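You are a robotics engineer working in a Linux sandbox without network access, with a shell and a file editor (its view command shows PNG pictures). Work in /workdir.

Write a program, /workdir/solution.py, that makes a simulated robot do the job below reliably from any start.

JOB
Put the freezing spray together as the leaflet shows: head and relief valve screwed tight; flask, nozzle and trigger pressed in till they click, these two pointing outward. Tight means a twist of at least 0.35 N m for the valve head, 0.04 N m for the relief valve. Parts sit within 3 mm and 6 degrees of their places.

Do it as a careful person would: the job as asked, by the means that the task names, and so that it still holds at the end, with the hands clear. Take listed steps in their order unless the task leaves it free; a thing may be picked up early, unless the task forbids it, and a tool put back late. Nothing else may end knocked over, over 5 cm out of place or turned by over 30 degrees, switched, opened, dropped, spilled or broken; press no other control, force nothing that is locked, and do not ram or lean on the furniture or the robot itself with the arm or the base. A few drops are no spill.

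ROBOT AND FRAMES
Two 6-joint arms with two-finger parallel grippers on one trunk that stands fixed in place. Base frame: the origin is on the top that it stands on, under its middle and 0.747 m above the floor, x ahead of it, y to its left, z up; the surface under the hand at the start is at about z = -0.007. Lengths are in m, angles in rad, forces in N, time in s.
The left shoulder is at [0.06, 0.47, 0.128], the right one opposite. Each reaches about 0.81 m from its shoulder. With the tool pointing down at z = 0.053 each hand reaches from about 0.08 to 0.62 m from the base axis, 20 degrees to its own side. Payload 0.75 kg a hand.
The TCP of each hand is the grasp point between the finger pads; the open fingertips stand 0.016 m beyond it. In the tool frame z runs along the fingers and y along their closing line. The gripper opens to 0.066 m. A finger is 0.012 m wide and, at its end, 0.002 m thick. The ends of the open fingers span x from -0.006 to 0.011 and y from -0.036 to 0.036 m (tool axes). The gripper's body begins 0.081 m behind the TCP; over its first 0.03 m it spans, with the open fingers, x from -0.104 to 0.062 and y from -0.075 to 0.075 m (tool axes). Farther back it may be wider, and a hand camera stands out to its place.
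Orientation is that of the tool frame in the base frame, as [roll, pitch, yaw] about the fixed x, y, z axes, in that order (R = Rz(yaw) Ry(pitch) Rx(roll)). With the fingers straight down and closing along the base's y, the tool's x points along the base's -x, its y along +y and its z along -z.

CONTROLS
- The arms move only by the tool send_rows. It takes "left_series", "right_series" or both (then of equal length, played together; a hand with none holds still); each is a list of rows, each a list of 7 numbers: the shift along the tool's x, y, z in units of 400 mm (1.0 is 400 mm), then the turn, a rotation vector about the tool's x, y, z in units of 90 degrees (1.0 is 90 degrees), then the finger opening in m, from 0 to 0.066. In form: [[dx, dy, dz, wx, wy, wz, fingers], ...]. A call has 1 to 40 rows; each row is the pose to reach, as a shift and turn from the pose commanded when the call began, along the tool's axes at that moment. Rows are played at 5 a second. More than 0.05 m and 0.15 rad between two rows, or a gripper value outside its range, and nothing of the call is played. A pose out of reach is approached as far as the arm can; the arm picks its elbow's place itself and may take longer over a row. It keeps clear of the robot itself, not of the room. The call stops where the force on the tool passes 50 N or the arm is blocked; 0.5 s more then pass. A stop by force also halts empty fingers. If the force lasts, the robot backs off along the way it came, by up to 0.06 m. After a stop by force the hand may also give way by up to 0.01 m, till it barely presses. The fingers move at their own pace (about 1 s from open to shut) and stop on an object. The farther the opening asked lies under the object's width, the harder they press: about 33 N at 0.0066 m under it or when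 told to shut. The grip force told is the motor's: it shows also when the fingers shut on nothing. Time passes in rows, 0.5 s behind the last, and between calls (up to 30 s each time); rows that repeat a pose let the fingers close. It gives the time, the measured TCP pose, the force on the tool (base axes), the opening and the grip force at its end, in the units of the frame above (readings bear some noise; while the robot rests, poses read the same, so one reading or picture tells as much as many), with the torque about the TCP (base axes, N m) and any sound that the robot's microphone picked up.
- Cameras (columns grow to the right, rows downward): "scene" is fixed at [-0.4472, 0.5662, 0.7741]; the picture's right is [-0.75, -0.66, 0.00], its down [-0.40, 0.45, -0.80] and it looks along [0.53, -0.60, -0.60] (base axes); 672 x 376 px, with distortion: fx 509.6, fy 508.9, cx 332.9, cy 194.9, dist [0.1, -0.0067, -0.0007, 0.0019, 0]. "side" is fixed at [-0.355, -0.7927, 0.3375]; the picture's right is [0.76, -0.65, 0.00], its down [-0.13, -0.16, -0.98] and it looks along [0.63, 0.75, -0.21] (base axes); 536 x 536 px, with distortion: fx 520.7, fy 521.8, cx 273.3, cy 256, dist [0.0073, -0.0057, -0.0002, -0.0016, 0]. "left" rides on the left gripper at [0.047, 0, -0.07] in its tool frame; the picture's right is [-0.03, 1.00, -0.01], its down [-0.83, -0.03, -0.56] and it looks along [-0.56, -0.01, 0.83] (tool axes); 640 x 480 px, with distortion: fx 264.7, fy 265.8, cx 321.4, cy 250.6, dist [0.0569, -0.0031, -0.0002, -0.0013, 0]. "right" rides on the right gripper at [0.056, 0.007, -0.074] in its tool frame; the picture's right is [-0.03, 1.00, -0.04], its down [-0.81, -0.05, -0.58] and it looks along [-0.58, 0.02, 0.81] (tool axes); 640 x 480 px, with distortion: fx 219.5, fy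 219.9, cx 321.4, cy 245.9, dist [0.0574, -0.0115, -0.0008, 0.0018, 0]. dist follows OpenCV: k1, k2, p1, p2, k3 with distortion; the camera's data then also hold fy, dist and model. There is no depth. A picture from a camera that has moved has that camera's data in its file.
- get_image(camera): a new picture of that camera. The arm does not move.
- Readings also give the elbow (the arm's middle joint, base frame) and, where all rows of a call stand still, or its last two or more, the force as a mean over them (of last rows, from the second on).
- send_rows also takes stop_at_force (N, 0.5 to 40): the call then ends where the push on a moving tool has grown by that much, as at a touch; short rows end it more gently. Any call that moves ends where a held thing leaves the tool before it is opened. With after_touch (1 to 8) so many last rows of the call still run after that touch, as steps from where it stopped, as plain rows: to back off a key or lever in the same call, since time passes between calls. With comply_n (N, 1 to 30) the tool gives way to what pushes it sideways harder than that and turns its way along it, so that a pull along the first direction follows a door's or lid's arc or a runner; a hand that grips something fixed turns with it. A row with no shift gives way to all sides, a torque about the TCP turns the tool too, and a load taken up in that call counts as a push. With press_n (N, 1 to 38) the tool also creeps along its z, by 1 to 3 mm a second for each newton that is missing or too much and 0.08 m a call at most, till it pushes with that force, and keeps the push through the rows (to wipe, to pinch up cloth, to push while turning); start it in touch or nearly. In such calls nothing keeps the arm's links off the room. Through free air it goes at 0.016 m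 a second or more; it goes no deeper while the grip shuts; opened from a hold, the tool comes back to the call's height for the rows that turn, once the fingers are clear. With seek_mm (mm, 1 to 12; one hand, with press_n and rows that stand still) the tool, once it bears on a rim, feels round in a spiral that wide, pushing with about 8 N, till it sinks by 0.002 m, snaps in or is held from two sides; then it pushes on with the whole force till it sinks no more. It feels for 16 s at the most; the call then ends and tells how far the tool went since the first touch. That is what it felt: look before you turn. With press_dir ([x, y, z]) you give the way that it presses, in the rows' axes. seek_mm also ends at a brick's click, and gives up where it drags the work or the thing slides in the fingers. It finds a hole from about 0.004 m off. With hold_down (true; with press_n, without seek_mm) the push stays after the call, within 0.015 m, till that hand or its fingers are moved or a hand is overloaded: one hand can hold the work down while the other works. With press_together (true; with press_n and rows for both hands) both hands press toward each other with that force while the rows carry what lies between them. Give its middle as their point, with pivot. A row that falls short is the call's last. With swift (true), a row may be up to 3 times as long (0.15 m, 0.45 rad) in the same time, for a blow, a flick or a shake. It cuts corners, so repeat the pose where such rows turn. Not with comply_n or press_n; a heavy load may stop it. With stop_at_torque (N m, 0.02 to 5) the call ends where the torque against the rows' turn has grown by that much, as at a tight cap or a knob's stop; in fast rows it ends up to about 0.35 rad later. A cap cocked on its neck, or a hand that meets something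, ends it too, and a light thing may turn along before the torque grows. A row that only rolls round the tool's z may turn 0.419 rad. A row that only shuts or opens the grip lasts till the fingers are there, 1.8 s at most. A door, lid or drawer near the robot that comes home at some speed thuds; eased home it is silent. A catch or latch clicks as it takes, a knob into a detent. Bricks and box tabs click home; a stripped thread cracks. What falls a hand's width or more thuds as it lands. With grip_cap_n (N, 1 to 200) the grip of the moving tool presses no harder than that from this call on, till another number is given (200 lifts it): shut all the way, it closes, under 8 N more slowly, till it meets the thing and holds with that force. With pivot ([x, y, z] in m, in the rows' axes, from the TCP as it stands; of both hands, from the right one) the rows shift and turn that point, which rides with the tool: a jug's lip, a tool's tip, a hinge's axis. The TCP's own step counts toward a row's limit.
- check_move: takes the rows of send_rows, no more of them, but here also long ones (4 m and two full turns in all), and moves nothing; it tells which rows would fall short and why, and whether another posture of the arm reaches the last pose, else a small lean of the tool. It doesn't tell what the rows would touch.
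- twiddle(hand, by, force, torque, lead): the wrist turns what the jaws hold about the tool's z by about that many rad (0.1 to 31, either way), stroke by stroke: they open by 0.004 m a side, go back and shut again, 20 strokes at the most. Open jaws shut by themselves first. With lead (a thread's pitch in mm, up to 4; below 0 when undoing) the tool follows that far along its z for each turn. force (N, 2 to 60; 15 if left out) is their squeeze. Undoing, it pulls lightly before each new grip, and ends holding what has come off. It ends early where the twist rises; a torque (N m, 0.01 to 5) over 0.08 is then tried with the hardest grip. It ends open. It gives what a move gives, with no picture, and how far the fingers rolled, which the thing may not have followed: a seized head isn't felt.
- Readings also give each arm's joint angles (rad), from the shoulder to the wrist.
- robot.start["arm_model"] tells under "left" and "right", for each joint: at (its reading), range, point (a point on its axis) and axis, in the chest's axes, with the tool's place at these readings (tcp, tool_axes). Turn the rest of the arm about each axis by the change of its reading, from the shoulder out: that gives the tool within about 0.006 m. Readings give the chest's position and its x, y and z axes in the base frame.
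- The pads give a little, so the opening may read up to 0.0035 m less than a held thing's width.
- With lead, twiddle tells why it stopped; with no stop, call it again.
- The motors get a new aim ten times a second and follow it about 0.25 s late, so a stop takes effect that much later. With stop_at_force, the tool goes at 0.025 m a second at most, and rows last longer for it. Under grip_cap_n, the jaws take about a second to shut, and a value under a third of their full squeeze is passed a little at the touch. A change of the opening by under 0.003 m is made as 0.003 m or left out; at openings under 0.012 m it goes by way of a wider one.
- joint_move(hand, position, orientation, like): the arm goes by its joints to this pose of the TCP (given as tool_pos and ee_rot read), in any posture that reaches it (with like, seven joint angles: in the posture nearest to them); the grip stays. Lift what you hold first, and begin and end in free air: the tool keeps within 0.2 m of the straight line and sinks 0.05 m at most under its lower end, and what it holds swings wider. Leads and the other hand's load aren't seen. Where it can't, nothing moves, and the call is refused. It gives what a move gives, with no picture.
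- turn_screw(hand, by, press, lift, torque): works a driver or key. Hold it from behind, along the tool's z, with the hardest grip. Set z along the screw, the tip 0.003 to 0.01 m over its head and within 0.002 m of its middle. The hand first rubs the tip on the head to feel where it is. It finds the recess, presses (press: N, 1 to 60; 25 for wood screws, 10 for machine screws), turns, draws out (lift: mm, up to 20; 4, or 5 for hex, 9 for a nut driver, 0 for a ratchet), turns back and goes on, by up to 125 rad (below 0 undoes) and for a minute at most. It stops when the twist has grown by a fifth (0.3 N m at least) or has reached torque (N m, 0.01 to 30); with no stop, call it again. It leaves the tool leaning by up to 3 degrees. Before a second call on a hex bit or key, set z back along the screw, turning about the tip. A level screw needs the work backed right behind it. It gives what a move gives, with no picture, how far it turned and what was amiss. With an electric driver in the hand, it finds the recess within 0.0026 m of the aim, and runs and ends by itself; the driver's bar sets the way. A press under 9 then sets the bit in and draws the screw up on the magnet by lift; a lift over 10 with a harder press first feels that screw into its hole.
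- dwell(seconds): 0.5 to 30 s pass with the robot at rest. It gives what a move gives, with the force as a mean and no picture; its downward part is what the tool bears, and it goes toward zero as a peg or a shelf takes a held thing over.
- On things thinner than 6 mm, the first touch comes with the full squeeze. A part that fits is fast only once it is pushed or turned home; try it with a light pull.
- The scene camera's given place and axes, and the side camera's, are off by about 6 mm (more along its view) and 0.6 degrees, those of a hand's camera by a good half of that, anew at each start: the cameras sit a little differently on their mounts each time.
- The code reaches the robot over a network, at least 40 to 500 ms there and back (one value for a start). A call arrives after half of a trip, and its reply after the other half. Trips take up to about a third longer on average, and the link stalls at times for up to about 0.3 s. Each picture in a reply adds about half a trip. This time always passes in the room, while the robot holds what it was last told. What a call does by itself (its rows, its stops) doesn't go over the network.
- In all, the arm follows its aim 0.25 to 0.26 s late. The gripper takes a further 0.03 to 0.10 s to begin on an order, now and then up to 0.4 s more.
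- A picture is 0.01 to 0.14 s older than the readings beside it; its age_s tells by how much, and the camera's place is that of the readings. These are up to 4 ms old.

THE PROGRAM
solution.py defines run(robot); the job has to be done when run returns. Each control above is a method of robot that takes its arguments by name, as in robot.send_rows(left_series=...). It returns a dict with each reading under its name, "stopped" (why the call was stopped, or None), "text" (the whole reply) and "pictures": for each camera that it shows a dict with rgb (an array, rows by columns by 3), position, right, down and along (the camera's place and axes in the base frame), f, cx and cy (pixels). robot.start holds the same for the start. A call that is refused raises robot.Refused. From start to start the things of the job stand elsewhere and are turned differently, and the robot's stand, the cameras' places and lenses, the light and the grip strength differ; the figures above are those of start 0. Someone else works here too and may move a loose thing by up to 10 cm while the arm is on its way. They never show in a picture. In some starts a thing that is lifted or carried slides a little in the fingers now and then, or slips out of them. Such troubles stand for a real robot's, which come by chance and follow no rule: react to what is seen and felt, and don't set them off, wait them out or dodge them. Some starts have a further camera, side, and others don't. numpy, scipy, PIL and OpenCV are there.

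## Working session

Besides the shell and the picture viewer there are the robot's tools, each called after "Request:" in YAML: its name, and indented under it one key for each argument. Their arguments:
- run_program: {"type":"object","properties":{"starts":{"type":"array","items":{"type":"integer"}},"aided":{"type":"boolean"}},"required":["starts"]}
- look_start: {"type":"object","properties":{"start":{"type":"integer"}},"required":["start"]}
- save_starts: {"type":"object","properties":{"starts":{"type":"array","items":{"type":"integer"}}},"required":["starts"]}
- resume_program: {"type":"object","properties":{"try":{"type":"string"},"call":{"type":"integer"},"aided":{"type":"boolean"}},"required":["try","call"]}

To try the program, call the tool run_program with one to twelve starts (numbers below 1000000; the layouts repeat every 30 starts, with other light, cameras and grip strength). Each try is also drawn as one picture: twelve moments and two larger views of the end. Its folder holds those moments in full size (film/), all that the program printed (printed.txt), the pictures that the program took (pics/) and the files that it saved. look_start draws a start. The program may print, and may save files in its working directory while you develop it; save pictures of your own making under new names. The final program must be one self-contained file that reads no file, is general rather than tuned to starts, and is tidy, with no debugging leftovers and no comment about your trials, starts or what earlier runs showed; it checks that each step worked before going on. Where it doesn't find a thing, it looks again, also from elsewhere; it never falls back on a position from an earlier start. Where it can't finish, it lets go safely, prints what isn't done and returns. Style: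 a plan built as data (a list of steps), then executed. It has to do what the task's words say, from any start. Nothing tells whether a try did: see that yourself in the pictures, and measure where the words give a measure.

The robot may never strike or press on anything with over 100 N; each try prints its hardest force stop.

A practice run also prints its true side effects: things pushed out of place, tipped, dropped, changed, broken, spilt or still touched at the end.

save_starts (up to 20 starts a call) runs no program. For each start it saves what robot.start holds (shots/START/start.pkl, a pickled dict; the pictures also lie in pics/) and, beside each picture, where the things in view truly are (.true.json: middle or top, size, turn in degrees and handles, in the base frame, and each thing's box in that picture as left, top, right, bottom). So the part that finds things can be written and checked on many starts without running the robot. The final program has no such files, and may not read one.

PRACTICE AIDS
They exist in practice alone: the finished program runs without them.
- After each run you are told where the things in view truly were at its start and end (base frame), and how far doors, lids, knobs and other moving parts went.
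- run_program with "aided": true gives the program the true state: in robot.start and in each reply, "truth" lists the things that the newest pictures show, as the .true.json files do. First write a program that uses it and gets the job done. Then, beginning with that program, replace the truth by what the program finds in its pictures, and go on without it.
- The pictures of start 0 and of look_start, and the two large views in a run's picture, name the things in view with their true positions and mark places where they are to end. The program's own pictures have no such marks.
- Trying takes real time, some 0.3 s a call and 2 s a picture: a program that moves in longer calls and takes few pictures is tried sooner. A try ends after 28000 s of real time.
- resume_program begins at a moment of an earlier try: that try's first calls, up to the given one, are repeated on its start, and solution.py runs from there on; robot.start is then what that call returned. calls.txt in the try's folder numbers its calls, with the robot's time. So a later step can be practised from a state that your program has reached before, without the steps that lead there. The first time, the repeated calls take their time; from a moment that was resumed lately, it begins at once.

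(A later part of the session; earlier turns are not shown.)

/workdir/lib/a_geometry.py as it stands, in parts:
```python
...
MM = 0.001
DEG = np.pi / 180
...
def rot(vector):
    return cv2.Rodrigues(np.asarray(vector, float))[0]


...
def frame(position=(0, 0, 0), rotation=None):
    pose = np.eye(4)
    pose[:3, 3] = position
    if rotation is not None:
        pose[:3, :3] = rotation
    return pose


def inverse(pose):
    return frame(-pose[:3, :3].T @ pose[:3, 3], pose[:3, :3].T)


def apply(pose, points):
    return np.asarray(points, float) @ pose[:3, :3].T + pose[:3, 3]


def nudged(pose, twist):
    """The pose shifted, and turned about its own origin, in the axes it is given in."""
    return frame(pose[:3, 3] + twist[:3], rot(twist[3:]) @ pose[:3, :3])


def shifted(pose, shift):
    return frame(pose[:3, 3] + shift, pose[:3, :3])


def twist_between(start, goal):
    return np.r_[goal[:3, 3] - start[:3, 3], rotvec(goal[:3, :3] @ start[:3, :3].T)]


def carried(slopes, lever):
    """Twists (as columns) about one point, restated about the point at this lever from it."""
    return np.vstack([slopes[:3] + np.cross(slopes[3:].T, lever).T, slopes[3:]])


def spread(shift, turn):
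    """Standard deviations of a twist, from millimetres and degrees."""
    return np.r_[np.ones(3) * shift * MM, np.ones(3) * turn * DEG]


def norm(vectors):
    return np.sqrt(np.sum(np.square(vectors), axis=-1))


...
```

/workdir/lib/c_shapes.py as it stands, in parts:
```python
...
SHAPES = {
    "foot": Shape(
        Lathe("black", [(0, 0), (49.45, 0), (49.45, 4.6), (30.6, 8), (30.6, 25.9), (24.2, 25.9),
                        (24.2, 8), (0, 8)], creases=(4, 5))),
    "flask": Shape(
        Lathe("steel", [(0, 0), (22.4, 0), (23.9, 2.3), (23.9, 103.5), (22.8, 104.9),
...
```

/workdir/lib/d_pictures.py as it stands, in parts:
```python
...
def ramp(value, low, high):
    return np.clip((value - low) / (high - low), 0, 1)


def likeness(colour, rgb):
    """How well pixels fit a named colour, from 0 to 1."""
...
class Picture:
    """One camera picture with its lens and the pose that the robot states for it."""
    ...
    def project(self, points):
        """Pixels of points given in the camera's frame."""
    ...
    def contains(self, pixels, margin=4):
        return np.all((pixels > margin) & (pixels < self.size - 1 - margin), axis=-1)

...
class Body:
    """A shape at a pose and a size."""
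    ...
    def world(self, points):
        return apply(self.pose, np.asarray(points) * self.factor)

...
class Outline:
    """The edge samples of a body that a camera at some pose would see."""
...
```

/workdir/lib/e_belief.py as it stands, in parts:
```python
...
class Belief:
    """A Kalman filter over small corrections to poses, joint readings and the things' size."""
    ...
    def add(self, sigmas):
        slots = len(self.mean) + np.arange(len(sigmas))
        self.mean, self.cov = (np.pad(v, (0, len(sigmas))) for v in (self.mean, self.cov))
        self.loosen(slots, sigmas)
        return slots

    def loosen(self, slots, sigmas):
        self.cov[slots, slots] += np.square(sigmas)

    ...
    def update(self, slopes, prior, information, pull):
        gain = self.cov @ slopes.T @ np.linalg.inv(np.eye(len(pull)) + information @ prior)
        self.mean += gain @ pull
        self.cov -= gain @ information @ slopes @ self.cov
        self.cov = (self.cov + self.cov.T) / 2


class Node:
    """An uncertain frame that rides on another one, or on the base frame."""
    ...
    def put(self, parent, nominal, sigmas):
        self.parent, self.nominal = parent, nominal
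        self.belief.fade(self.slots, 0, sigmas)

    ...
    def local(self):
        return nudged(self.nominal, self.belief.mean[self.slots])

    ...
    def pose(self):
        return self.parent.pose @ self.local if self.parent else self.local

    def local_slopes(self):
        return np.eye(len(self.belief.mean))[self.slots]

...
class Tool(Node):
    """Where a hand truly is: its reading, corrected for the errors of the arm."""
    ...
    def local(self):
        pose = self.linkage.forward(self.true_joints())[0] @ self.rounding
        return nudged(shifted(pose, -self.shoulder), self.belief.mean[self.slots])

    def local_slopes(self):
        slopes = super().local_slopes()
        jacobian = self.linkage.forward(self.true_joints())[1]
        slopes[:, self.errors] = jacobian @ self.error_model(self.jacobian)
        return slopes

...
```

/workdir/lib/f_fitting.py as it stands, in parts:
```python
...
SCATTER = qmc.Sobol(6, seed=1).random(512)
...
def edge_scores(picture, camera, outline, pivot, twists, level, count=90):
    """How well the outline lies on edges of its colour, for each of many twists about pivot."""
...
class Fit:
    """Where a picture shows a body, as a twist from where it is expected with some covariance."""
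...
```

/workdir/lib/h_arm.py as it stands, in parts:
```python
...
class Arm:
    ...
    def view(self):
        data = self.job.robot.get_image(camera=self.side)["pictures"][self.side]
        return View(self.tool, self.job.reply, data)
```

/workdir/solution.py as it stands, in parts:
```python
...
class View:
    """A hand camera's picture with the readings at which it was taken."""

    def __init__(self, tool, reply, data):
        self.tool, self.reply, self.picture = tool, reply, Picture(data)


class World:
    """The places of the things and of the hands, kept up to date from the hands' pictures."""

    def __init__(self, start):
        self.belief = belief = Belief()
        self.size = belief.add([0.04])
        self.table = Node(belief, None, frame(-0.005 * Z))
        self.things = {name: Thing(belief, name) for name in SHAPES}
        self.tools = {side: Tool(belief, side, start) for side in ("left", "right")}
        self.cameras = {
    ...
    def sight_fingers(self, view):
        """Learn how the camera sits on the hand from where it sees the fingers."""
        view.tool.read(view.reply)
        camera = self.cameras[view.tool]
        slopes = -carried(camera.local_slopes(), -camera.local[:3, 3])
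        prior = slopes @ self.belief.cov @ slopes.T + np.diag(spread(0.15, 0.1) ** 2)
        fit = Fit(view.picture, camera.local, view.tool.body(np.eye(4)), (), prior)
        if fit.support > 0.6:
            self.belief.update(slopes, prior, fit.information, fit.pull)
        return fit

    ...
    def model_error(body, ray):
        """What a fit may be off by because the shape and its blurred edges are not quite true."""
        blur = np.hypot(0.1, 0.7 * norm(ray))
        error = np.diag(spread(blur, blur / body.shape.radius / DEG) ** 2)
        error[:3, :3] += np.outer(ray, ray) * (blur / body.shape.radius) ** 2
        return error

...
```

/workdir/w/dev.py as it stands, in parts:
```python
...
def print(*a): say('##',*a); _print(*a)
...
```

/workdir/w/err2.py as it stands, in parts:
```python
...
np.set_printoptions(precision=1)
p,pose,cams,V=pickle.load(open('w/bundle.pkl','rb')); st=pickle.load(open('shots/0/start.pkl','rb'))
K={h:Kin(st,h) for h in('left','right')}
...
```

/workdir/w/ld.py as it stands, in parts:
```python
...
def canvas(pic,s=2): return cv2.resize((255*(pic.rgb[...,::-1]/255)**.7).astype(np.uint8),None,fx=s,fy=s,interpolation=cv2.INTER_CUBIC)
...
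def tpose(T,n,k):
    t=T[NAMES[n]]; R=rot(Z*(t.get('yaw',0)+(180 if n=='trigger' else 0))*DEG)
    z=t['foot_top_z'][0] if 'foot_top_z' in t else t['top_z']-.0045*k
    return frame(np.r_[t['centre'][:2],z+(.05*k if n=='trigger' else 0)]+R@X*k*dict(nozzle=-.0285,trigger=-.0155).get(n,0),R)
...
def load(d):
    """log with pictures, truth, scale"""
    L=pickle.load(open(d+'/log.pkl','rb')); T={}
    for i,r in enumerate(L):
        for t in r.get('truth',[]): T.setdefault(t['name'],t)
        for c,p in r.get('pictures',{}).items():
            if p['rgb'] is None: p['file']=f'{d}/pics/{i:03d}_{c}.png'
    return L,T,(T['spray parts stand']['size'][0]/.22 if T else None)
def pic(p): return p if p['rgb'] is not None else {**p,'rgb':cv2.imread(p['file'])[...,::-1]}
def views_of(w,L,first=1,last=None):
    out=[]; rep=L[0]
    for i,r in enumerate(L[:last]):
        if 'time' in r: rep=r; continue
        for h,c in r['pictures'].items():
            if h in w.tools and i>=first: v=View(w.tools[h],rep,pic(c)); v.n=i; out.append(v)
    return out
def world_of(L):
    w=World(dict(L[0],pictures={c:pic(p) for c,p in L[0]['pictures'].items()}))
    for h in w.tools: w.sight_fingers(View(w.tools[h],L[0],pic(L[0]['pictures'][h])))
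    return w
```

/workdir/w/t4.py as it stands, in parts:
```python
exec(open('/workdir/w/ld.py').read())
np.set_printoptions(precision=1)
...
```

View /workdir/w/a.png

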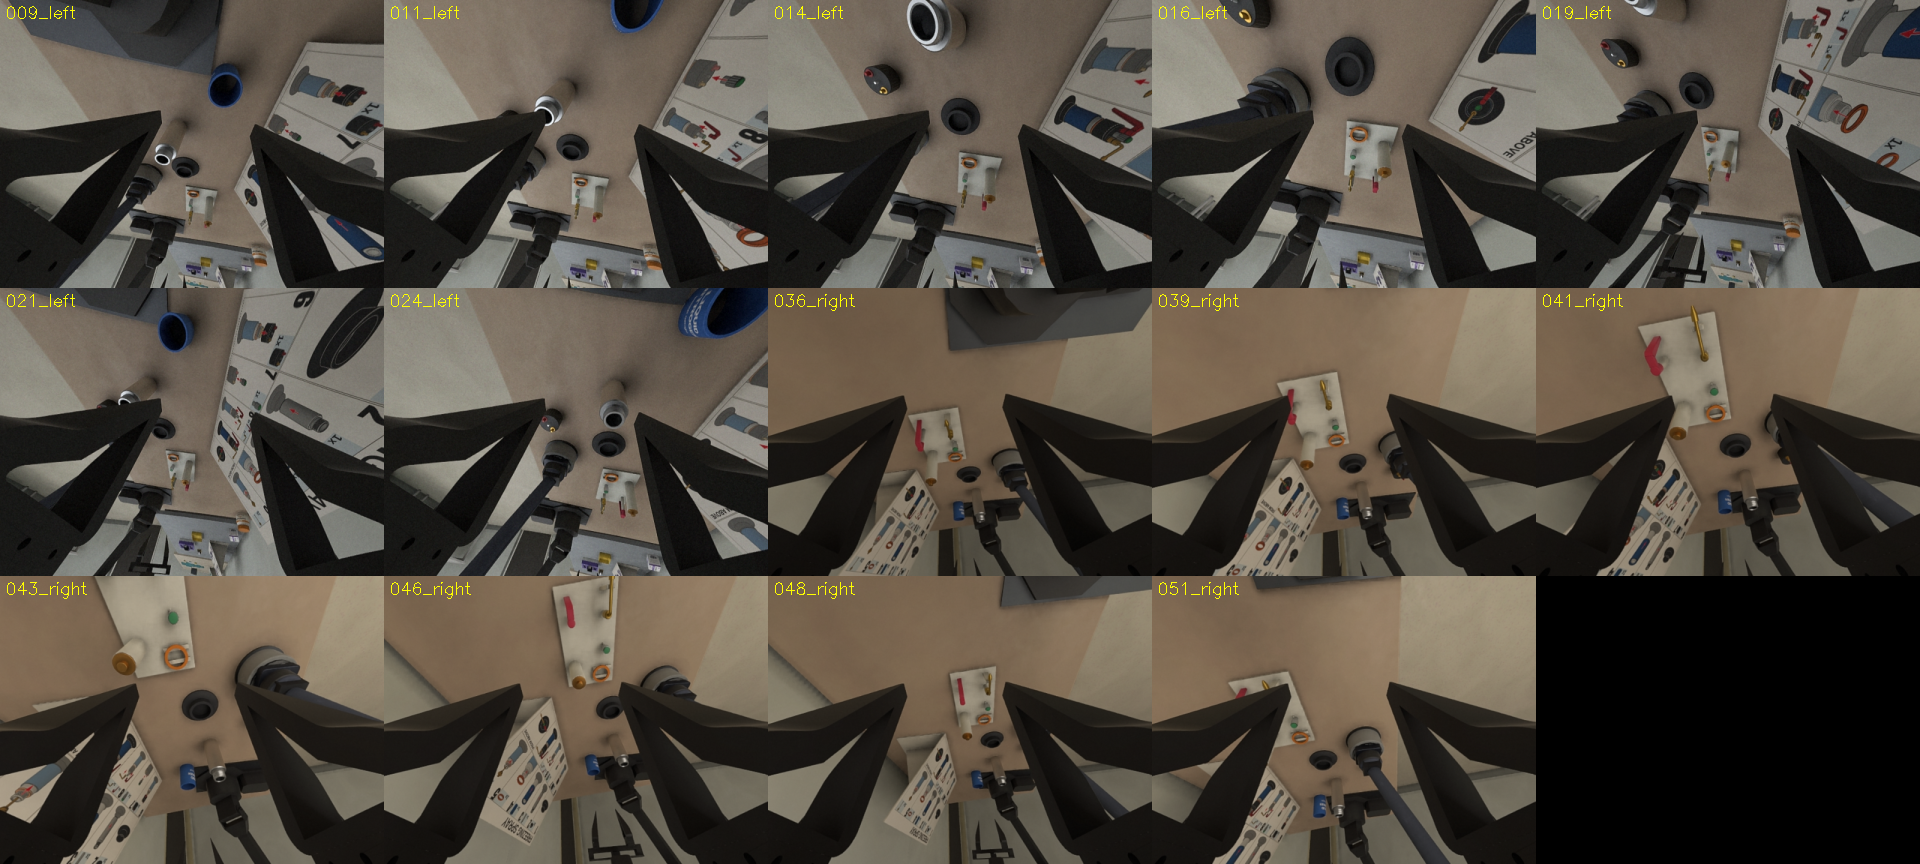

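```bash
cd /workdir && cat > lib/g_world.py <<'E'


# ---------------------------------------------------------------- the scene

class Thing(Node):
    """A part of the spray, or the stand. It has no parent while its place is unknown."""

    def __init__(self, belief, name):
        super().__init__(belief)
        self.name, self.shape = name, SHAPES[name]
        self.round = name not in ("head", "nozzle", "trigger", "stand")


class View:
    """A hand camera's picture with the readings at which it was taken."""

    def __init__(self, tool, reply, data):
        self.tool, self.reply, self.picture = tool, reply, Picture(data)


class World:
    """The places of the things and of the hands, kept up to date from the hands' pictures."""

    SIGHT = 0.42

    def __init__(self, start):
        self.belief = belief = Belief()
        self.size = belief.add([0.04])
        self.table = Node(belief, None, frame(-0.005 * Z))
        self.things = {name: Thing(belief, name) for name in SHAPES}
        self.tools = {side: Tool(belief, side, start) for side in ("left", "right")}
        self.cameras = {}
        for side, tool in self.tools.items():
            picture = Picture(start["pictures"][side])
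            self.cameras[tool] = Node(belief, tool, inverse(tool.stated) @ picture.stated,
                                      spread(2.6, 0.2))
            self.sight_fingers(tool, picture)

    @property
    def scale(self):
        return 0.97 * np.exp(self.belief.mean[self.size[0]])

    @property
    def mm(self):
        """A millimetre of the shapes, in metres."""
        return self.scale * MM

    def read(self, reply):
        for tool in self.tools.values():
            tool.read(reply)

    def body(self, thing, pose=None):
        return Body(thing.shape, thing.pose if pose is None else pose, self.scale)

    def bodies(self, *but):
        return [self.body(thing) for thing in self.things.values()
                if thing.parent and thing not in but]

    def screens(self, thing):
        return [tool.body() for tool in self.tools.values()] + self.bodies(thing)

    def sight_fingers(self, tool, picture):
        """Learn how the camera sits on the hand from where it sees the fingers."""
        camera = self.cameras[tool]
        slopes = -carried(camera.local_slopes(), -camera.local[:3, 3])
        prior = slopes @ self.belief.cov @ slopes.T + np.diag(spread(0.15, 0.1) ** 2)
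        fit = Fit(picture, camera.local, tool.body(np.eye(4)), (), prior)
        if fit.support > 0.6:
            self.belief.update(slopes, prior, fit.information, fit.pull)

    def covers(self, view, camera, body):
        middle = apply(inverse(camera), body.world(body.shape.middle))
        margin = view.picture.focal[0] * body.shape.radius * body.factor / norm(middle)
        return (middle[2] > 0 and norm(middle) < self.SIGHT
                and view.picture.contains(view.picture.project(middle), -margin))

    def fit(self, thing, view):
        """Fit the thing's outline near where it is believed to be; None if it is out of sight."""
        self.read(view.reply)
        camera, body = self.cameras[view.tool], self.body(thing)
        if not self.covers(view, camera.pose, body):
            return None
        ray = body.pose[:3, 3] - camera.pose[:3, 3]
        slopes = thing.slopes() - carried(camera.slopes(), ray)
        slopes[:3, self.size[0]] -= ray
        prior = slopes @ self.belief.cov @ slopes.T + self.model_error(body, ray)
        fit = Fit(view.picture, camera.pose, body, self.screens(thing), prior)
        fit.slopes = slopes
        return fit

    @staticmethod
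    def model_error(body, ray):
        """What a fit may be off by because the shape and its blurred edges are not quite true."""
        blur = np.hypot(0.1, 0.7 * norm(ray))
        error = np.diag(spread(blur, blur / body.shape.radius / DEG) ** 2)
        error[:3, :3] += np.outer(ray, ray) * (blur / body.shape.radius) ** 2
        return error

    def observe(self, thing, view, least=0.5):
        """Learn from a view that should show this share of a thing; tell how far it bears it out."""
        fit = self.fit(thing, view)
        if not fit or fit.seen < least or fit.length < 30:
            return 0.0
        if fit.support > 0.5:
            self.belief.update(fit.slopes, fit.prior, fit.information, fit.pull)
        return fit.support - 0.5

    def lead(self, thing, view, places, span):
        """The best pose within span of any of the places, with its score."""
        self.read(view.reply)
        camera, screens = self.cameras[view.tool].pose, self.screens(thing)
        twists, best = (2 * SCATTER[:256 if thing.round else 512] - 1) * span, (0.0, None)
        for place in places:
            body = self.body(thing, place)
            if not self.covers(view, camera, body):
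                continue
            outline = Outline(view.picture, camera, body, screens)
            if len(outline.index) > max(0.55 * outline.whole, 10):
                scores = edge_scores(view.picture, camera, outline, place[:3, 3], twists, 2)
                if scores.max() > best[0]:
                    best = scores.max(), nudged(place, twists[scores.argmax()])
        return best

    def search(self, thing, views, leads, sigmas):
        """Put the thing at the lead (one for each view) that all views together bear out best."""
        before, best = self.belief.copy(), (0.25, None)
        for i in np.argsort([-score for score, _ in leads])[:4]:
            if leads[i][1] is None or best[0] > 0.9:
                break
            place = inverse(self.table.pose) @ leads[i][1]
            thing.put(self.table, place, sigmas)
            merit = sum(self.observe(thing, view) for view in sorted(
                views, key=lambda view: abs(views.index(view) - i)))
            if merit > best[0]:
                best = merit, (place, self.belief.copy())
            self.belief.restore(before)
        thing.parent = None
        if best[1]:
            thing.parent, thing.nominal = self.table, best[1][0]
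            self.belief.restore(best[1][1])
        self.read(views[-1].reply)
        return best[0]
E
python3 - <<'E'
p='/workdir/lib/e_belief.py'; s=open(p).read()
s=s.replace('''    def loosen(self, slots, sigmas):
        self.cov''','''    def copy(self):
        return self.mean.copy(), self.cov.copy()

    def restore(self, copy):
        self.mean, self.cov = copy[0].copy(), copy[1].copy()

    def loosen(self, slots, sigmas):
        self.cov''')
open(p,'w').write(s)
p='/workdir/w/ld.py'; s=open(p).read()
s=s.replace("    for h in w.tools: w.sight_fingers(View(w.tools[h],L[0],pic(L[0]['pictures'][h])))\n","")
open(p,'w').write(s)
E
cat > w/t5.py <<'E'
exec(open('/workdir/w/ld.py').read())
cv2.setNumThreads(1)
for d in sys.argv[1:]:
    L,T,k=load(d); w=world_of(L); V=views_of(w,L); V=[v for h in w.tools for v in [v for v in V if v.tool.side==h][:4]]
    print(d)
    for n,z in(('sleeve',0),('foot',0),('flask',0),('head',0),('ring',.012),('valve',.006)):
        t=w.things[n]; t0=time.time()
        tiles=[frame([x,y,z-.005]) for x in np.arange(-.08,.45,.05) for y in np.arange(-.5,.51,.05)]
        leads=[w.lead(t,v,tiles,spread([27,27,0],0)) for v in V]; t1=time.time(); P=tpose(T,n,k)
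        s=' '.join('%.2f/%3.0f'%(a,norm((p-P)[:2,3])*1000) if p is not None else '   -    ' for a,p in leads)
        m=w.search(t,V,leads,spread([15,15,.3+z*500],[.05,.05,0])) if n!='head' else 0
        print(f'{n:7s}{t1-t0:4.1f} {time.time()-t1:4.1f}',s,'merit %.2f'%m,np.round((t.pose-P)[:3,3]*1000) if t.parent else None)
E
export OMP_NUM_THREADS=1 OPENBLAS_NUM_THREADS=1; python3 w/t5.py runs/030_start12{0,1} > /tmp/a & python3 w/t5.py runs/030_start12{7,9} > /tmp/b; wait; cat /tmp/a /tmp/b
```

```text
[ WARN:0@0.658] global loadsave.cpp:275 findDecoder imread_('runs/030_start120/pics/007_left.png'): can't open/read file: check file path/integrity
Traceback (most recent call last):
[ WARN:0@0.658] global loadsave.cpp:275 findDecoder imread_('runs/030_start127/pics/007_left.png'): can't open/read file: check file path/integrity
  File "/workdir/w/t5.py", line 4, in <module>
    L,T,k=load(d); w=world_of(L); V=views_of(w,L); V=[v for h in w.tools for v in [v for v in V if v.tool.side==h][:4]]
                                    ~~~~~~~~^^^^^
  File "<string>", line 39, in views_of
  File "<string>", line 33, in pic
TypeError: 'NoneType' object is not subscriptable
Traceback (most recent call last):
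  File "/workdir/w/t5.py", line 4, in <module>
    L,T,k=load(d); w=world_of(L); V=views_of(w,L); V=[v for h in w.tools for v in [v for v in V if v.tool.side==h][:4]]
                                    ~~~~~~~~^^^^^
  File "<string>", line 39, in views_of
  File "<string>", line 33, in pic
TypeError: 'NoneType' object is not subscriptable
```

```bash
cd /workdir && head -20 runs/030_start120/calls.txt | cut -c1-150; head -c 600 runs/030_start120/pics/009_left.json
```

```text
1 1.0 s joint_move
2 6.2 s send_rows
3 7.0 s joint_move
4 12.8 s send_rows
5 12.9 s get_image
6 14.1 s send_rows
7 14.2 s get_image
8 16.1 s send_rows
9 16.1 s get_image
10 18.0 s send_rows
11 18.1 s get_image
12 19.9 s send_rows
13 20.0 s get_image
14 22.0 s send_rows
15 22.1 s get_image
16 24.3 s send_rows
17 24.4 s get_image
18 26.9 s send_rows
19 26.9 s get_image
20 29.4 s send_rows
{"position": [0.169, 0.4306, 0.2944], "right": [0.9933, 0.111, 0.0325], "down": [0.0664, -0.7781, 0.6246], "along": [0.0946, -0.6182, -0.7803], "f": 217.6, "cx": 322.8, "cy": 231.5, "fy": 217.0, "dist": [0.0216, 0.0048, 0.0003, 0.0022, 0], "model": "radial", "age_s": 0.051}
```

```bash
cd /workdir && python3 - <<'E'
p='/workdir/w/ld.py'; s=open(p).read()
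s=s.replace("T={}\n    for i,r","T={}; F={c:sorted(glob.glob(f'{d}/pics/*_{c}.png'),key=lambda f:int(os.path.basename(f).split('_')[0])) for c in('left','right','scene','side')}\n    for i,r").replace("p['file']=f'{d}/pics/{i:03d}_{c}.png'","p['file']=F[c].pop(0) if F[c] else None")
open(p,'w').write(s)
E
export OMP_NUM_THREADS=1 OPENBLAS_NUM_THREADS=1; python3 w/t5.py runs/030_start12{0,1} > /tmp/a & python3 w/t5.py runs/030_start12{7,9} > /tmp/b; wait; cat /tmp/a /tmp/b
```

```text
runs/030_start120
sleeve  1.9  0.6 0.60/  4 0.63/  5 0.12/402    -     0.00/485    -     0.12/425 0.10/413 merit 0.59 [-2. -2.  2.]
foot    2.0  0.2 0.51/308 0.42/136 0.71/  4 0.66/  4 0.35/160 0.63/ 29 0.64/ 24 0.61/ 21 merit 1.65 [ 1. -1.  2.]
flask   1.9  0.2 0.56/  1 0.56/122 0.56/  1 0.55/242 0.47/450 0.51/386 0.54/374 0.48/294 merit 1.02 [ 3. -1.  2.]
head    3.6  0.0 0.47/  5 0.55/190 0.45/133 0.50/254 0.32/297 0.36/155 0.45/377 0.47/  3 merit 0.00 None
ring    1.8  0.2 0.13/271 0.16/268 0.11/269 0.77/  6 0.73/  7 0.73/  7 0.79/  3 0.19/399 merit 2.14 [5. 0. 0.]
valve   1.7  0.1 0.38/571 0.29/570 0.03/236 0.30/470 0.00/224 0.55/  6 0.57/  6 0.22/361 merit 0.99 [ 5.  1. -1.]
runs/030_start121
sleeve  1.8  0.5 0.67/  9 0.62/  9 0.01/ 64 0.05/350 0.00/733    -        -     0.03/350 merit 0.73 [-4. -2. -3.]
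foot    1.9  0.2 0.71/  5 0.71/  5 0.66/  5 0.62/  5 0.13/432 0.15/339 0.38/327 0.69/ 24 merit 1.97 [-2. -3. -3.]
flask   1.9  1.0 0.52/  4 0.53/174 0.56/  4 0.48/169 0.46/430 0.50/393 0.55/356 0.63/322 merit 0.86 [-2. -2. -3.]
head    3.4  0.0 0.47/  3 0.48/  3 0.43/163 0.38/167 0.23/447 0.18/498 0.47/474 0.42/489 merit 0.00 None
ring    1.7  0.2 0.10/411 0.08/425 0.14/ 36 0.81/  6 0.49/ 12 0.80/  4 0.83/  1 0.85/  3 merit 1.61 [-1. -2. -3.]
valve   1.7  0.1 0.30/449 0.26/498 0.10/420 0.56/  4 0.49/  2 0.54/  3 0.53/  2 0.26/283 merit 1.87 [-1. -2. -4.]
runs/030_start127
sleeve  1.9  0.4    -        -     0.02/581 0.15/137 0.49/  4 0.56/  7    -        -     merit 0.46 [-3.  4. -2.]
foot    2.0  0.2 0.21/432 0.21/344 0.57/ 39 0.66/ 25 0.46/243 0.72/  6 0.69/  6 0.63/  6 merit 1.95 [-3.  3. -2.]
flask   1.9  0.9 0.58/433 0.57/396 0.58/362 0.59/322 0.60/  4 0.50/139 0.50/  4 0.54/229 merit 0.88 [-2.  3. -2.]
head    3.7  0.0 0.28/336 0.28/324 0.38/176 0.42/176 0.52/  3 0.46/  3 0.44/162 0.39/169 merit 0.00 None
ring    1.8  0.2 0.25/132 0.76/  4 0.77/  2 0.79/  2 0.13/284 0.11/295 0.72/ 10 0.77/  6 merit 2.12 [ 0.  2. -1.]
valve   1.7  0.1 0.42/  0 0.51/  0 0.57/  0 0.59/  4 0.41/442 0.33/444 0.24/ 11 0.53/  0 merit 1.19 [ 1.  3. -1.]
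runs/030_start129
sleeve  1.8  0.5 0.58/ 15 0.36/ 15 0.14/295 0.09/306    -     0.00/739 0.02/315 0.12/133 merit 0.78 [ 5. -1.  0.]
foot    1.9  0.2 0.51/ 83 0.70/  2 0.68/  2 0.62/  4 0.30/204 0.31/165 0.62/ 18 0.65/ 16 merit 2.02 [-1.  1.  0.]
flask   1.9  0.9 0.61/  2 0.49/  2 0.48/261 0.48/223 0.50/434 0.50/391 0.52/356 0.65/322 merit 0.75 [ 2.  3. -0.]
head    3.4  0.0 0.53/317 0.45/172 0.54/  4 0.44/270 0.31/456 0.36/294 0.38/177 0.40/178 merit 0.00 None
ring    1.7  0.2 0.09/498 0.25/343 0.71/  3 0.76/  3 0.22/119 0.75/  5 0.76/  3 0.81/  6 merit 2.08 [ 4.  2. -0.]
valve   1.6  0.1 0.36/483 0.32/479 0.24/319 0.51/  6 0.43/  5 0.54/  6 0.55/  6 0.62/  6 merit 1.19 [ 5.  2. -2.]
```

```bash
cd /workdir && python3 - <<'E'
p='/workdir/lib/g_world.py'; s=open(p).read()
old=s[s.index('    def covers('):s.index('    def fit(')]
s=s.replace(old,'''    def patch(self, view, camera, body):
        """The pixels round a body; none if it is out of sight."""
        middle = apply(inverse(camera), body.world(body.shape.middle))
        reach = (view.picture.focal[0] * body.shape.radius * body.factor / middle[2]
                 if middle[2] > 0.01 and norm(middle) < self.SIGHT else 0)
        (left, top), (right, bottom) = (np.clip(view.picture.project(middle) + side, 0, 2000)
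                                        .astype(int) for side in (-reach, reach))
        return view.picture.rgb[top:bottom, left:right]

''')
s=s.replace("if not self.covers(view, camera.pose, body):","if not self.patch(view, camera.pose, body).size:")
old=s[s.index('    def lead('):s.index('    def search(')]
s=s.replace(old,'''    def lead(self, thing, view, places, span):
        """The pose within span of any of the places that a view bears out best, and how well."""
        self.read(view.reply)
        camera, screens = self.cameras[view.tool].pose, self.screens(thing)
        twists, found = (2 * SCATTER[:256] - 1) * span, []
        for place in places:
            body = self.body(thing, place)
            patch = self.patch(view, camera, body)[::2, ::2]
            if not all(likeness(colour, patch).sum() > 1
                       for colour in set(thing.shape.colours) - {"rough"}):
                continue
            outline = Outline(view.picture, camera, body, screens)
            if len(outline.index) > max(0.5 * outline.whole, 10):
                scores = edge_scores(view.picture, camera, outline, place[:3, 3], twists, 2)
                found.append((scores.max(), nudged(place, twists[scores.argmax()])))
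        prior = np.diag(spread([3, 3, 6], [2, 2, 0.1 if thing.round else 8]) ** 2)
        fits = [Fit(view.picture, camera, self.body(thing, pose), screens, prior)
                for _, pose in sorted(found, key=lambda item: -item[0])[:6]]
        return max([(fit.support * ramp(fit.seen, 0, 0.7), fit.body.pose) for fit in fits],
                   key=lambda item: item[0], default=(0.0, None))

''')
open(p,'w').write(s)
E
cat > w/t5.py <<'E'
exec(open('/workdir/w/ld.py').read())
cv2.setNumThreads(1)
def turns(P,n=12): return [P@frame(rotation=rot(Z*a)) for a in np.arange(n)*2*np.pi/n]
for d in sys.argv[1:]:
    L,T,k=load(d); w=world_of(L); V=views_of(w,L); V=[v for h in w.tools for v in [v for v in V if v.tool.side==h][:4]]
    print(d); W=w.things
    for n,z in(('sleeve',0),('foot',0),('ring',.012),('valve',.006),('stand',0),('flask',0),('head',0),('tube',(-50.3,40,11.85)),('nozzle',(55.3,-35.1,30)),('trigger',(55.3,40,58))):
        t=w.things[n]; t0=time.time(); span=spread([27,27,0],[0,0,0 if t.round else 16])
        if n=='stand': tiles=[P@frame(np.array([75,31,0])*w.mm) for P in turns(frame(W['ring'].pose[:3,3]*[1,1,0]-.005*Z),24)]; span=spread([20,20,0],[0,0,8])
        elif type(z)==tuple: P=W['stand'].pose@frame(np.array(z)*w.mm); tiles=[shifted(P,[x,y,0]) for x in(-.02,0,.02) for y in(-.02,0,.02)] if t.round else turns(P); span[:2]=.015
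        else:
            tiles=[frame([x,y,z-.005]) for x in np.arange(-.08,.45,.05) for y in np.arange(-.5,.51,.05)]
            if not t.round: tiles=[Q for P in tiles for Q in turns(P)]
        leads=[w.lead(t,v,tiles,span) for v in V]; t1=time.time(); P=tpose(T,n,k)
        s=' '.join('%.2f/%3.0f'%(a,norm((p-P)[:2,3])*1000) if p is not None else '   -    ' for a,p in leads)
        y=0 if t.round else 10
        m=w.search(t,V,leads,spread([8,8,1],[3,3,y]) if type(z)==tuple else spread([15,15,.3+z*500],[.05,.05,y]))
        print(f'{n:7s}{t1-t0:4.1f} {time.time()-t1:4.1f}',s,'m%.2f'%m,np.round(twist_between(P,t.pose)/spread(1,1))[[0,1,2,5][:4-t.round]].astype(int) if t.parent else None)
E
export OMP_NUM_THREADS=1 OPENBLAS_NUM_THREADS=1; python3 w/t5.py runs/030_start12{0,1} > /tmp/a & python3 w/t5.py runs/030_start12{7,9} > /tmp/b; wait; cat /tmp/a /tmp/b
```

```text
runs/030_start120
sleeve  1.3  0.5 0.75/  4 0.85/  5 0.08/402    -        -        -     0.09/421 0.11/421 m0.59 [-2 -2  2]
foot    3.9  0.2 0.39/134 0.31/134 0.94/  4 0.90/  4 0.20/310 0.83/ 29 0.91/ 24 0.90/ 24 m1.65 [ 1 -1  2]
ring    1.9  0.2 0.05/269 0.04/269 0.12/269 0.93/  3 0.95/  8 0.96/ 14 0.94/  8 0.17/316 m2.13 [4 2 1]
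valve   0.6  0.1 0.00/571 0.00/563    -     0.34/465    -     1.00/  6 0.41/361 0.32/361 m0.98 [ 5  2 -1]
stand   3.6  1.0    -        -     0.27/135 0.51/ 34 0.80/  3 0.88/  3 0.62/ 18 0.16/163 m0.68 [5 3 2 1]
flask   4.9  0.2 0.76/  3 0.84/  4 0.88/  4 0.54/334 0.49/444 0.54/380 0.59/368 0.54/  1 m1.02 [2 1 2]
head    6.2  0.6 0.93/  3 0.92/  3 0.90/  3 0.90/  3    -     0.22/255 0.39/375 0.85/  3 m1.99 [3 2 2 1]
tube    1.4  0.2    -        -        -     0.94/ 10 0.83/ 10 0.89/ 10 0.95/  3    -     m1.14 [3 3 2]
nozzle  0.5  0.1    -        -        -        -        -     0.92/  9    -        -     m0.42 [5 2 1 0]
trigger 0.9  0.2    -        -        -        -     0.95/  6 0.97/  7    -        -     m0.89 [5 3 1 1]
runs/030_start121
sleeve  1.3  0.5 0.87/ 19 0.86/  9 0.02/ 64 0.03/355    -        -        -     0.01/351 m0.73 [-4 -2 -3]
foot    3.8  0.2 0.94/ 13 0.90/  5 0.88/ 17 0.87/  5 0.11/556 0.07/221 0.27/327 0.89/ 24 m1.97 [-5 -3 -3]
ring    1.6  0.2 0.12/410 0.06/434 0.03/350 0.88/ 12 0.91/ 15 0.91/  6 0.92/  4 0.94/  6 m1.62 [-2 -3 -3]
valve   0.6  0.1 0.00/449 0.00/468    -        -     0.94/  3 0.99/  3 0.96/  3 0.24/282 m1.87 [-2 -2 -5]
stand   3.7  0.3    -        -     0.38/ 82 0.84/  2 0.81/ 11 0.88/  2 0.84/ 16 0.23/ 86 m1.36 [-1 -1 -3  0]
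flask   5.1  1.0 0.48/ 27 0.55/174 0.75/  4 0.93/  4 0.46/421 0.53/391 0.59/356 0.60/  2 m0.87 [-4 -1 -3]
head    7.6  0.8 0.88/  4 0.89/  4 0.22/384 0.30/409 0.19/445 0.15/433 0.48/473 0.32/486 m0.77 [-4 -1 -3  1]
tube    1.7  0.2    -        -        -     0.88/  7 0.89/  7 0.93/  7 0.99/  7 0.72/  7 m0.94 [ 0 -1 -4]
nozzle  1.3  0.2    -        -        -        -     0.93/  2 0.97/  2 0.75/  2    -     m1.35 [ 0 -2 -3  0]
trigger 1.3  0.5    -        -        -        -     0.83/ 15 0.98/ 11 0.42/  3    -     m0.78 [-1 -2 -4  1]
runs/030_start127
sleeve  0.9  0.3    -        -        -     0.07/146 0.69/  4 0.77/  7    -        -     m0.46 [-3  4 -2]
foot    3.6  0.2 0.13/553 0.17/207 0.83/ 39 0.89/ 35 0.82/ 23 0.94/  8 0.89/  8 0.90/  8 m1.61 [-7  4 -2]
ring    1.5  0.2 0.71/ 41 0.91/ 18 0.96/  4 0.97/  6 0.11/279 0.09/293 0.91/ 13 0.96/ 12 m2.14 [ 0  2 -1]
valve   0.3  0.1    -     0.00/ 11    -        -     0.00/450 0.00/444    -     0.00/  1 m0.25 None
stand   4.0  0.3 0.79/  5 0.89/  5 0.80/  4 0.22/ 44    -     0.28/158 0.88/  5 0.82/  6 m1.67 [ 2 -1 -2  0]
flask   5.0  0.5 0.65/426 0.64/376 0.56/357 0.69/ 21 0.81/  1 0.79/  1 0.71/  4 0.48/399 m1.08 [-1  3 -2]
head    7.0  0.4 0.28/334 0.26/322 0.23/314 0.05/333 0.94/  1 0.88/  1 0.92/  4 0.31/290 m1.21 [-1  2 -2 -1]
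tube    1.7  0.2 0.92/ 11 0.88/  9 0.00/ 11 0.99/ 11    -        -     0.89/  8 0.95/  9 m0.91 [ 4  2 -2]
nozzle  1.6  0.2 0.79/ 13 0.87/  9 0.91/ 11    -        -        -        -     0.90/ 13 m1.45 [ 6  3 -3  0]
trigger 1.2  0.2 0.90/  8    -     0.95/ 10    -        -        -        -     0.75/  5 m1.08 [ 7  2  0 -1]
runs/030_start129
sleeve  1.2  0.6 0.82/ 14 0.82/ 15 0.10/295 0.11/260    -        -        -     0.07/132 m0.78 [ 5 -1  0]
foot    3.9  0.2 0.33/ 83 0.96/  2 0.88/  7 0.90/  5 0.19/326 0.37/174 0.81/ 18 0.93/ 17 m2.02 [-1  1  0]
ring    1.8  0.2 0.07/463 0.20/341 0.83/  3 0.97/  2 0.14/119 0.94/  5 0.92/  5 0.98/  3 m2.07 [4 2 0]
valve   0.6  0.2 0.00/483 0.37/461 0.38/317 0.00/  8    -     0.95/  6 0.95/  5 0.88/  6 m1.32 [ 4  2 -1]
stand   4.1  0.3    -     0.27/157 0.44/ 37 0.84/  5 0.81/  3 0.83/  3 0.75/  5 0.62/  9 m1.19 [5 2 0 0]
flask   5.0  0.6 0.78/  4 0.75/ 11 0.54/285 0.54/322 0.68/409 0.61/395 0.66/359 0.73/  7 m0.75 [4 4 0]
head    7.9  2.1 0.28/501 0.33/439 0.95/  8 0.39/272 0.21/419 0.32/300 0.28/293 0.14/289 m0.45 [6 3 0 1]
tube    1.9  0.2    -        -     0.85/  8 0.91/  8 0.88/  5 0.89/  5 0.88/  1 0.97/  5 m2.15 [ 4  2 -1]
nozzle  1.7  0.2    -        -        -     0.51/  5 0.91/  7 0.89/  9 0.92/  2    -     m1.19 [ 3  0 -1  1]
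trigger 1.6  0.1    -        -        -     0.70/  8 0.90/  2 0.81/  4 0.96/  2    -     m1.30 [ 3  0 -1  0]
```

```bash
cd /workdir && cat > w/t6.py <<'E'
exec(open('/workdir/w/ld.py').read())
R=[]
for f in glob.glob('shots/*/start.pkl'):
    s=pickle.load(open(f,'rb'))
    for h in('left','right'):
        c=inverse(tool(s,h))@Picture(s['pictures'][h]).stated; R.append(np.r_[c[:3,3]*1000,np.degrees(np.arctan2(-c[0,2],c[2,2])),s['pictures'][h]['f']])
R=np.array(R); print(R.min(0),R.mean(0),R.max(0))
s=pickle.load(open('shots/0/start.pkl','rb')); ims=[]
for c in('scene','side'):
    p=Picture(s['pictures'][c]); im=canvas(p,2)
    for x in np.arange(-.3,.11,.1):
        for z in np.arange(0,.61,.1):
            u=p.project(apply(inverse(p.stated),[x,0,z]))*2; cv2.circle(im,tuple(u.astype(int)),3,(0,255,255),-1); cv2.putText(im,f'{x*10:.0f},{z*10:.0f}',tuple(u.astype(int)),0,.4,(0,255,0))
    ims.append(im[:752,450:1050] if c=='scene' else im[0:752,50:650])
cv2.imwrite('w/a.png',np.hstack(ims))
E
python3 w/t6.py
```

```text
[ 46.02  -8.38 -73.61  30.24 203.  ] [ 50.96   0.47 -70.93  35.14 245.49] [ 57.1    9.3  -66.29  40.18 285.6 ]
```

View /workdir/w/a.png

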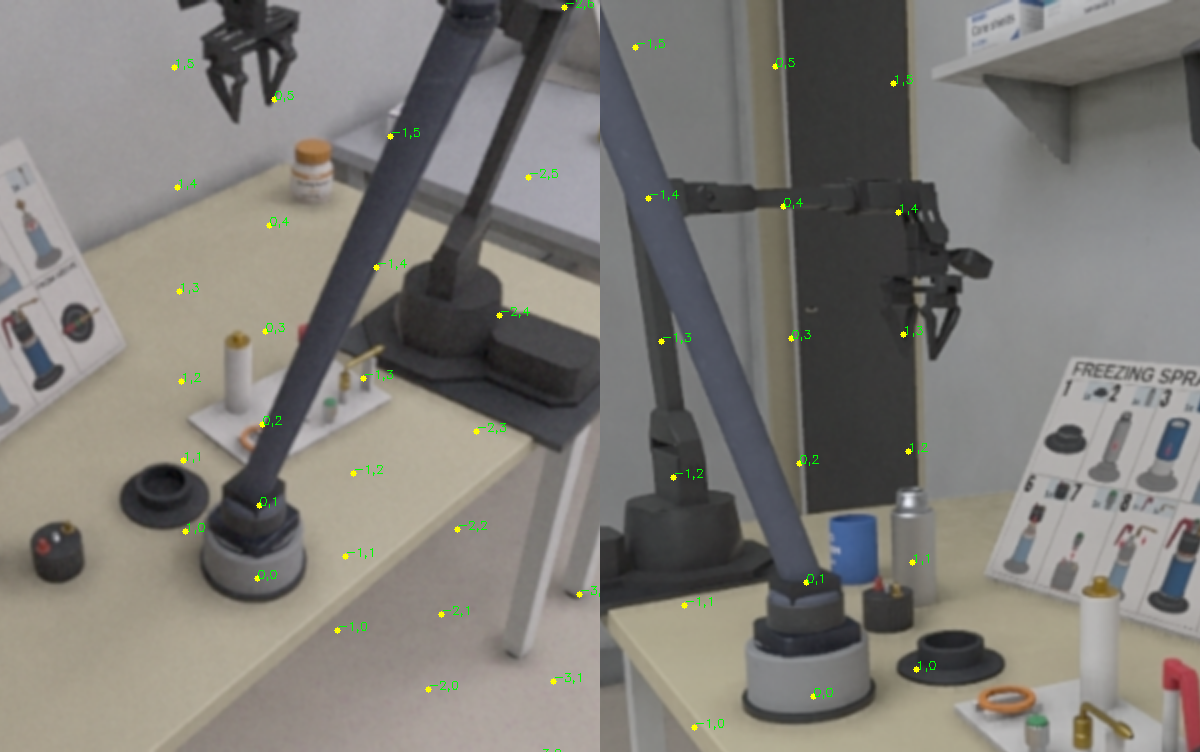

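```bash
cd /workdir && for r in 016 018 020 023; do echo "=== $r"; awk '/^def j_heard/{f=1;next} /======== development/{f=0} f' runs/${r}_start0/solution.py | cut -c1-330; done; grep -h -o "heard.*" runs/0*/log.txt | cut -c1-150 | sort | uniq -c | sort -rn | head; grep -h -o "stopped.*" runs/0*/log.txt | cut -c1-110 | sed 's/[0-9.]\+/N/g' | sort | uniq -c | sort -rn | head -5
```

```text
=== 016
def tr(j,*ns): j.robot.get_image(camera='side'); say([TRUTH[NAMES[n]] for n in ns or 'foot flask sleeve head'.split()])
def run(robot):
    j=restore(robot,'015_start0/ck_head.pkl'); A,B=j.arms['left'],j.arms['right']; w=j.world; T=w.things
    j.S=j.at(0,0,116.7),T['flask']; j.let_go(A,'head'); j.park(A)
    yaw=bearing(T['flask'].pose[:3,3]-A.tool.shoulder)
    G=lambda back,z=0: frame((T['flask'].pose@j.at(0,0,74))[:3,3]+Z*z,pointing(yaw,85*DEG))@frame([0,0,-back])
    A.anchor(A.joints_for(G(.1,.12))); j.look(A,*j.stack); say(A.tool.joints-A.aim)
    A.move(G(.08)); j.look(A,*j.stack); say((A.tool.joints-A.aim)*1000); A.settle(G(.05)); j.look(A,*j.stack); A.move(G(0),step=.01); A.settle(G(0));  j.look(A,*j.stack); tr(j); A.grip(0); j.look(A,*j.stack); tr(j); say(A.bias*1000)
    checkpoint(j,'hold')
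    H=lambda y: frame((T['head'].pose@j.at(0,0,26))[:3,3],pointing(B.inward+y))@frame([-.003,0,0])
    j.transit(B,shifted(H(0),Z*.06)); j.look(B,*j.stack); B.move(shifted(H(1.5),Z*.05)); B.settle(shifted(H(1.5),Z*.04)); j.look(B,*j.stack); B.settle(H(1.5)); j.look(B,*j.stack)
    checkpoint(j,'over'); B.grip(0); tr(j)
    for i in range(6):
        r=j.call('send_rows',right_series=[[0,0,0,0,0,.125*min(k,4)/1.5708,0] for k in range(1,7)]); tr(j); say((B.tool.joints)*1000)


=== 018
def tr(j,*ns): j.robot.get_image(camera='side'); say([TRUTH[NAMES[n]] for n in ns or 'flask sleeve head'.split()])
def run(robot):
    j=restore(robot,'016_start0/ck_hold.pkl'); A,B=j.arms['left'],j.arms['right']; w=j.world; T=w.things
    H=lambda y: frame((T['head'].pose@j.at(0,0,30))[:3,3],pointing(y*DEG))@frame([-.003,0,0])
    B.fingers=.066; j.transit(B,shifted(H(25),Z*.06)); j.look(B,*j.stack); B.settle(shifted(H(25),Z*.04)); j.look(B,*j.stack); 
    for i in range(12):
        B.settle(H(25),leeway=spread([.8,.8,1.5],1)); B.grip(0); P=B.pose@frame([.003,0,0]); dn=B.joints_for(shifted(B.pose,-Z*.005))-B.tool.joints
        aims=[B.aim_for(B.joints_for(nudged(P,np.r_[0,0,0,0,0,-a*DEG])@frame([-.003,0,0])),dn,6) for a in [0,0,*np.linspace(0,100,16),100,100]]
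        try: B.send(aims,stop_at_torque=.45)
        except Setback as e: say('STOP',e); tr(j); break
        T['head'].put(T['flask'],T['head'].local@frame(rotation=rot(-Z*100*DEG)),spread([.2,.2,1],[.3,.3,4])); j.look(A,'head'); tr(j); say(T['head'].local[:3,3]*1000)
        B.grip(.064); B.move(H(25))
    checkpoint(j,'tight')


=== 020
def tr(j,*ns): j.robot.get_image(camera='right'); say([TRUTH[NAMES[n]] for n in ns or 'flask head valve'.split()])
def run(robot):
    j=restore(robot,'018_start0/ck_tight.pkl'); A,B=j.arms['left'],j.arms['right']; w=j.world; T=w.things; CALL0[0]=512
    j.call('send_rows',right_series=[[0,0,-.005/.4,0,0,-2/90,0],[0,0,-.01/.4,0,0,-2/90,.066],[0,0,-.01/.4,0,0,-2/90,.066]]); B.fingers=.066; B.anchor(); B.move(shifted(B.pose,Z*.05))
    T['head'].put(T['flask'],frame(T['head'].local[:3,3],rot(Z*(59*DEG-bearing(T['flask'].pose[:3,0])))),spread(.5,[.3,.3,6])); j.look(B,*j.stack)
    j.take(B,'valve',32,17); checkpoint(j,'valveheld'); j.put(B,'valve','head',(0,0,36.5),9,0,yaw=25*DEG); checkpoint(j,'valve')
    P=B.pose@frame([.003,0,0])
    for i in range(14):
        dn=B.joints_for(shifted(B.pose,-Z*.005))-B.tool.joints; P[2,3]=B.pose[2,3]; Q=lambda a:nudged(P,np.r_[0,0,0,0,0,-a*DEG])@frame([-.003,0,0])
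        aims=[B.aim_for(B.joints_for(Q(a)),dn,3) for a in [0,0,*np.linspace(0,100,20),100,100]]
        try: B.send(aims,stop_at_torque=.15)
        except Setback as e: say('STOP',e); tr(j); break
        say('lag',(B.aim-B.tool.joints)[5]/DEG); tr(j)
        B.grip(.026); B.move(Q(0)); B.settle(Q(0),leeway=spread([.8,.8,1.5],1)); B.grip(0); checkpoint(j,f'v{i}')


=== 023
def tr(j,*ns): j.robot.get_image(camera='left'); say([TRUTH[NAMES[n]]['yaw'] for n in ns or 'foot flask sleeve head'.split()])
def run(robot):
    j=restore(robot,'021_start0/ck_free.pkl'); A,B=j.arms['left'],j.arms['right']; w=j.world; T=w.things
    for t in w.tools.values(): t.read(j.reply)
    B.anchor(); B.fingers=.066; T['foot'].loosen(spread([2,2,0],0))
    yaw=bearing(T['flask'].pose[:3,3]-A.tool.shoulder)
    G=lambda back,z=0: frame((T['flask'].pose@j.at(0,0,72))[:3,3]+Z*z,pointing(yaw,87*DEG))@frame([0,0,-back])
    A.anchor(A.joints_for(G(.13,.12))); A.move(G(.13),G(.05)); j.look(A,*j.stack); A.move(G(0),step=.01); A.settle(G(0)); A.grip(0)
    H=lambda y: frame((T['head'].pose@j.at(0,0,30))[:3,3],pointing(y*DEG))@frame([-.003,0,0])
    j.transit(B,shifted(H(15),Z*.08),.23); j.look(B,*j.stack); B.settle(shifted(H(15),Z*.04)); j.look(B,*j.stack); B.settle(H(15)); B.grip(0); tr(j)
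    aim=B.aim.copy(); q0=B.tool.joints[5]
    for a in [*np.arange(1,12),13,15,18,22,28]:
        B.send([aim+np.r_[0,0,0,0,0,a*DEG]]*3); say('roll',a,round((B.tool.joints[5]-q0)/DEG,2),'lag',round((B.aim-B.tool.joints)[5]/DEG,2),B.reading('wrist_torque')[2]); tr(j)


      3 heard: snap
      1 heard: snap stopped in row 3 (right hand): it sank and bears again, or is held from two sides; the commanded pose is now the measured one
     14 stopped in row N (right hand): the force on the tool passed its limit at N N (the readings are from after the
      8 stopped"])
      8 stopped in row N (right hand): the held thing left the tool; the commanded pose is now the measured one
      2 stopped: the jaws are shut, and hold nothing
      2 stopped: the force on the tool changed by as much as was asked; the commanded pose is now the measured one fin
```

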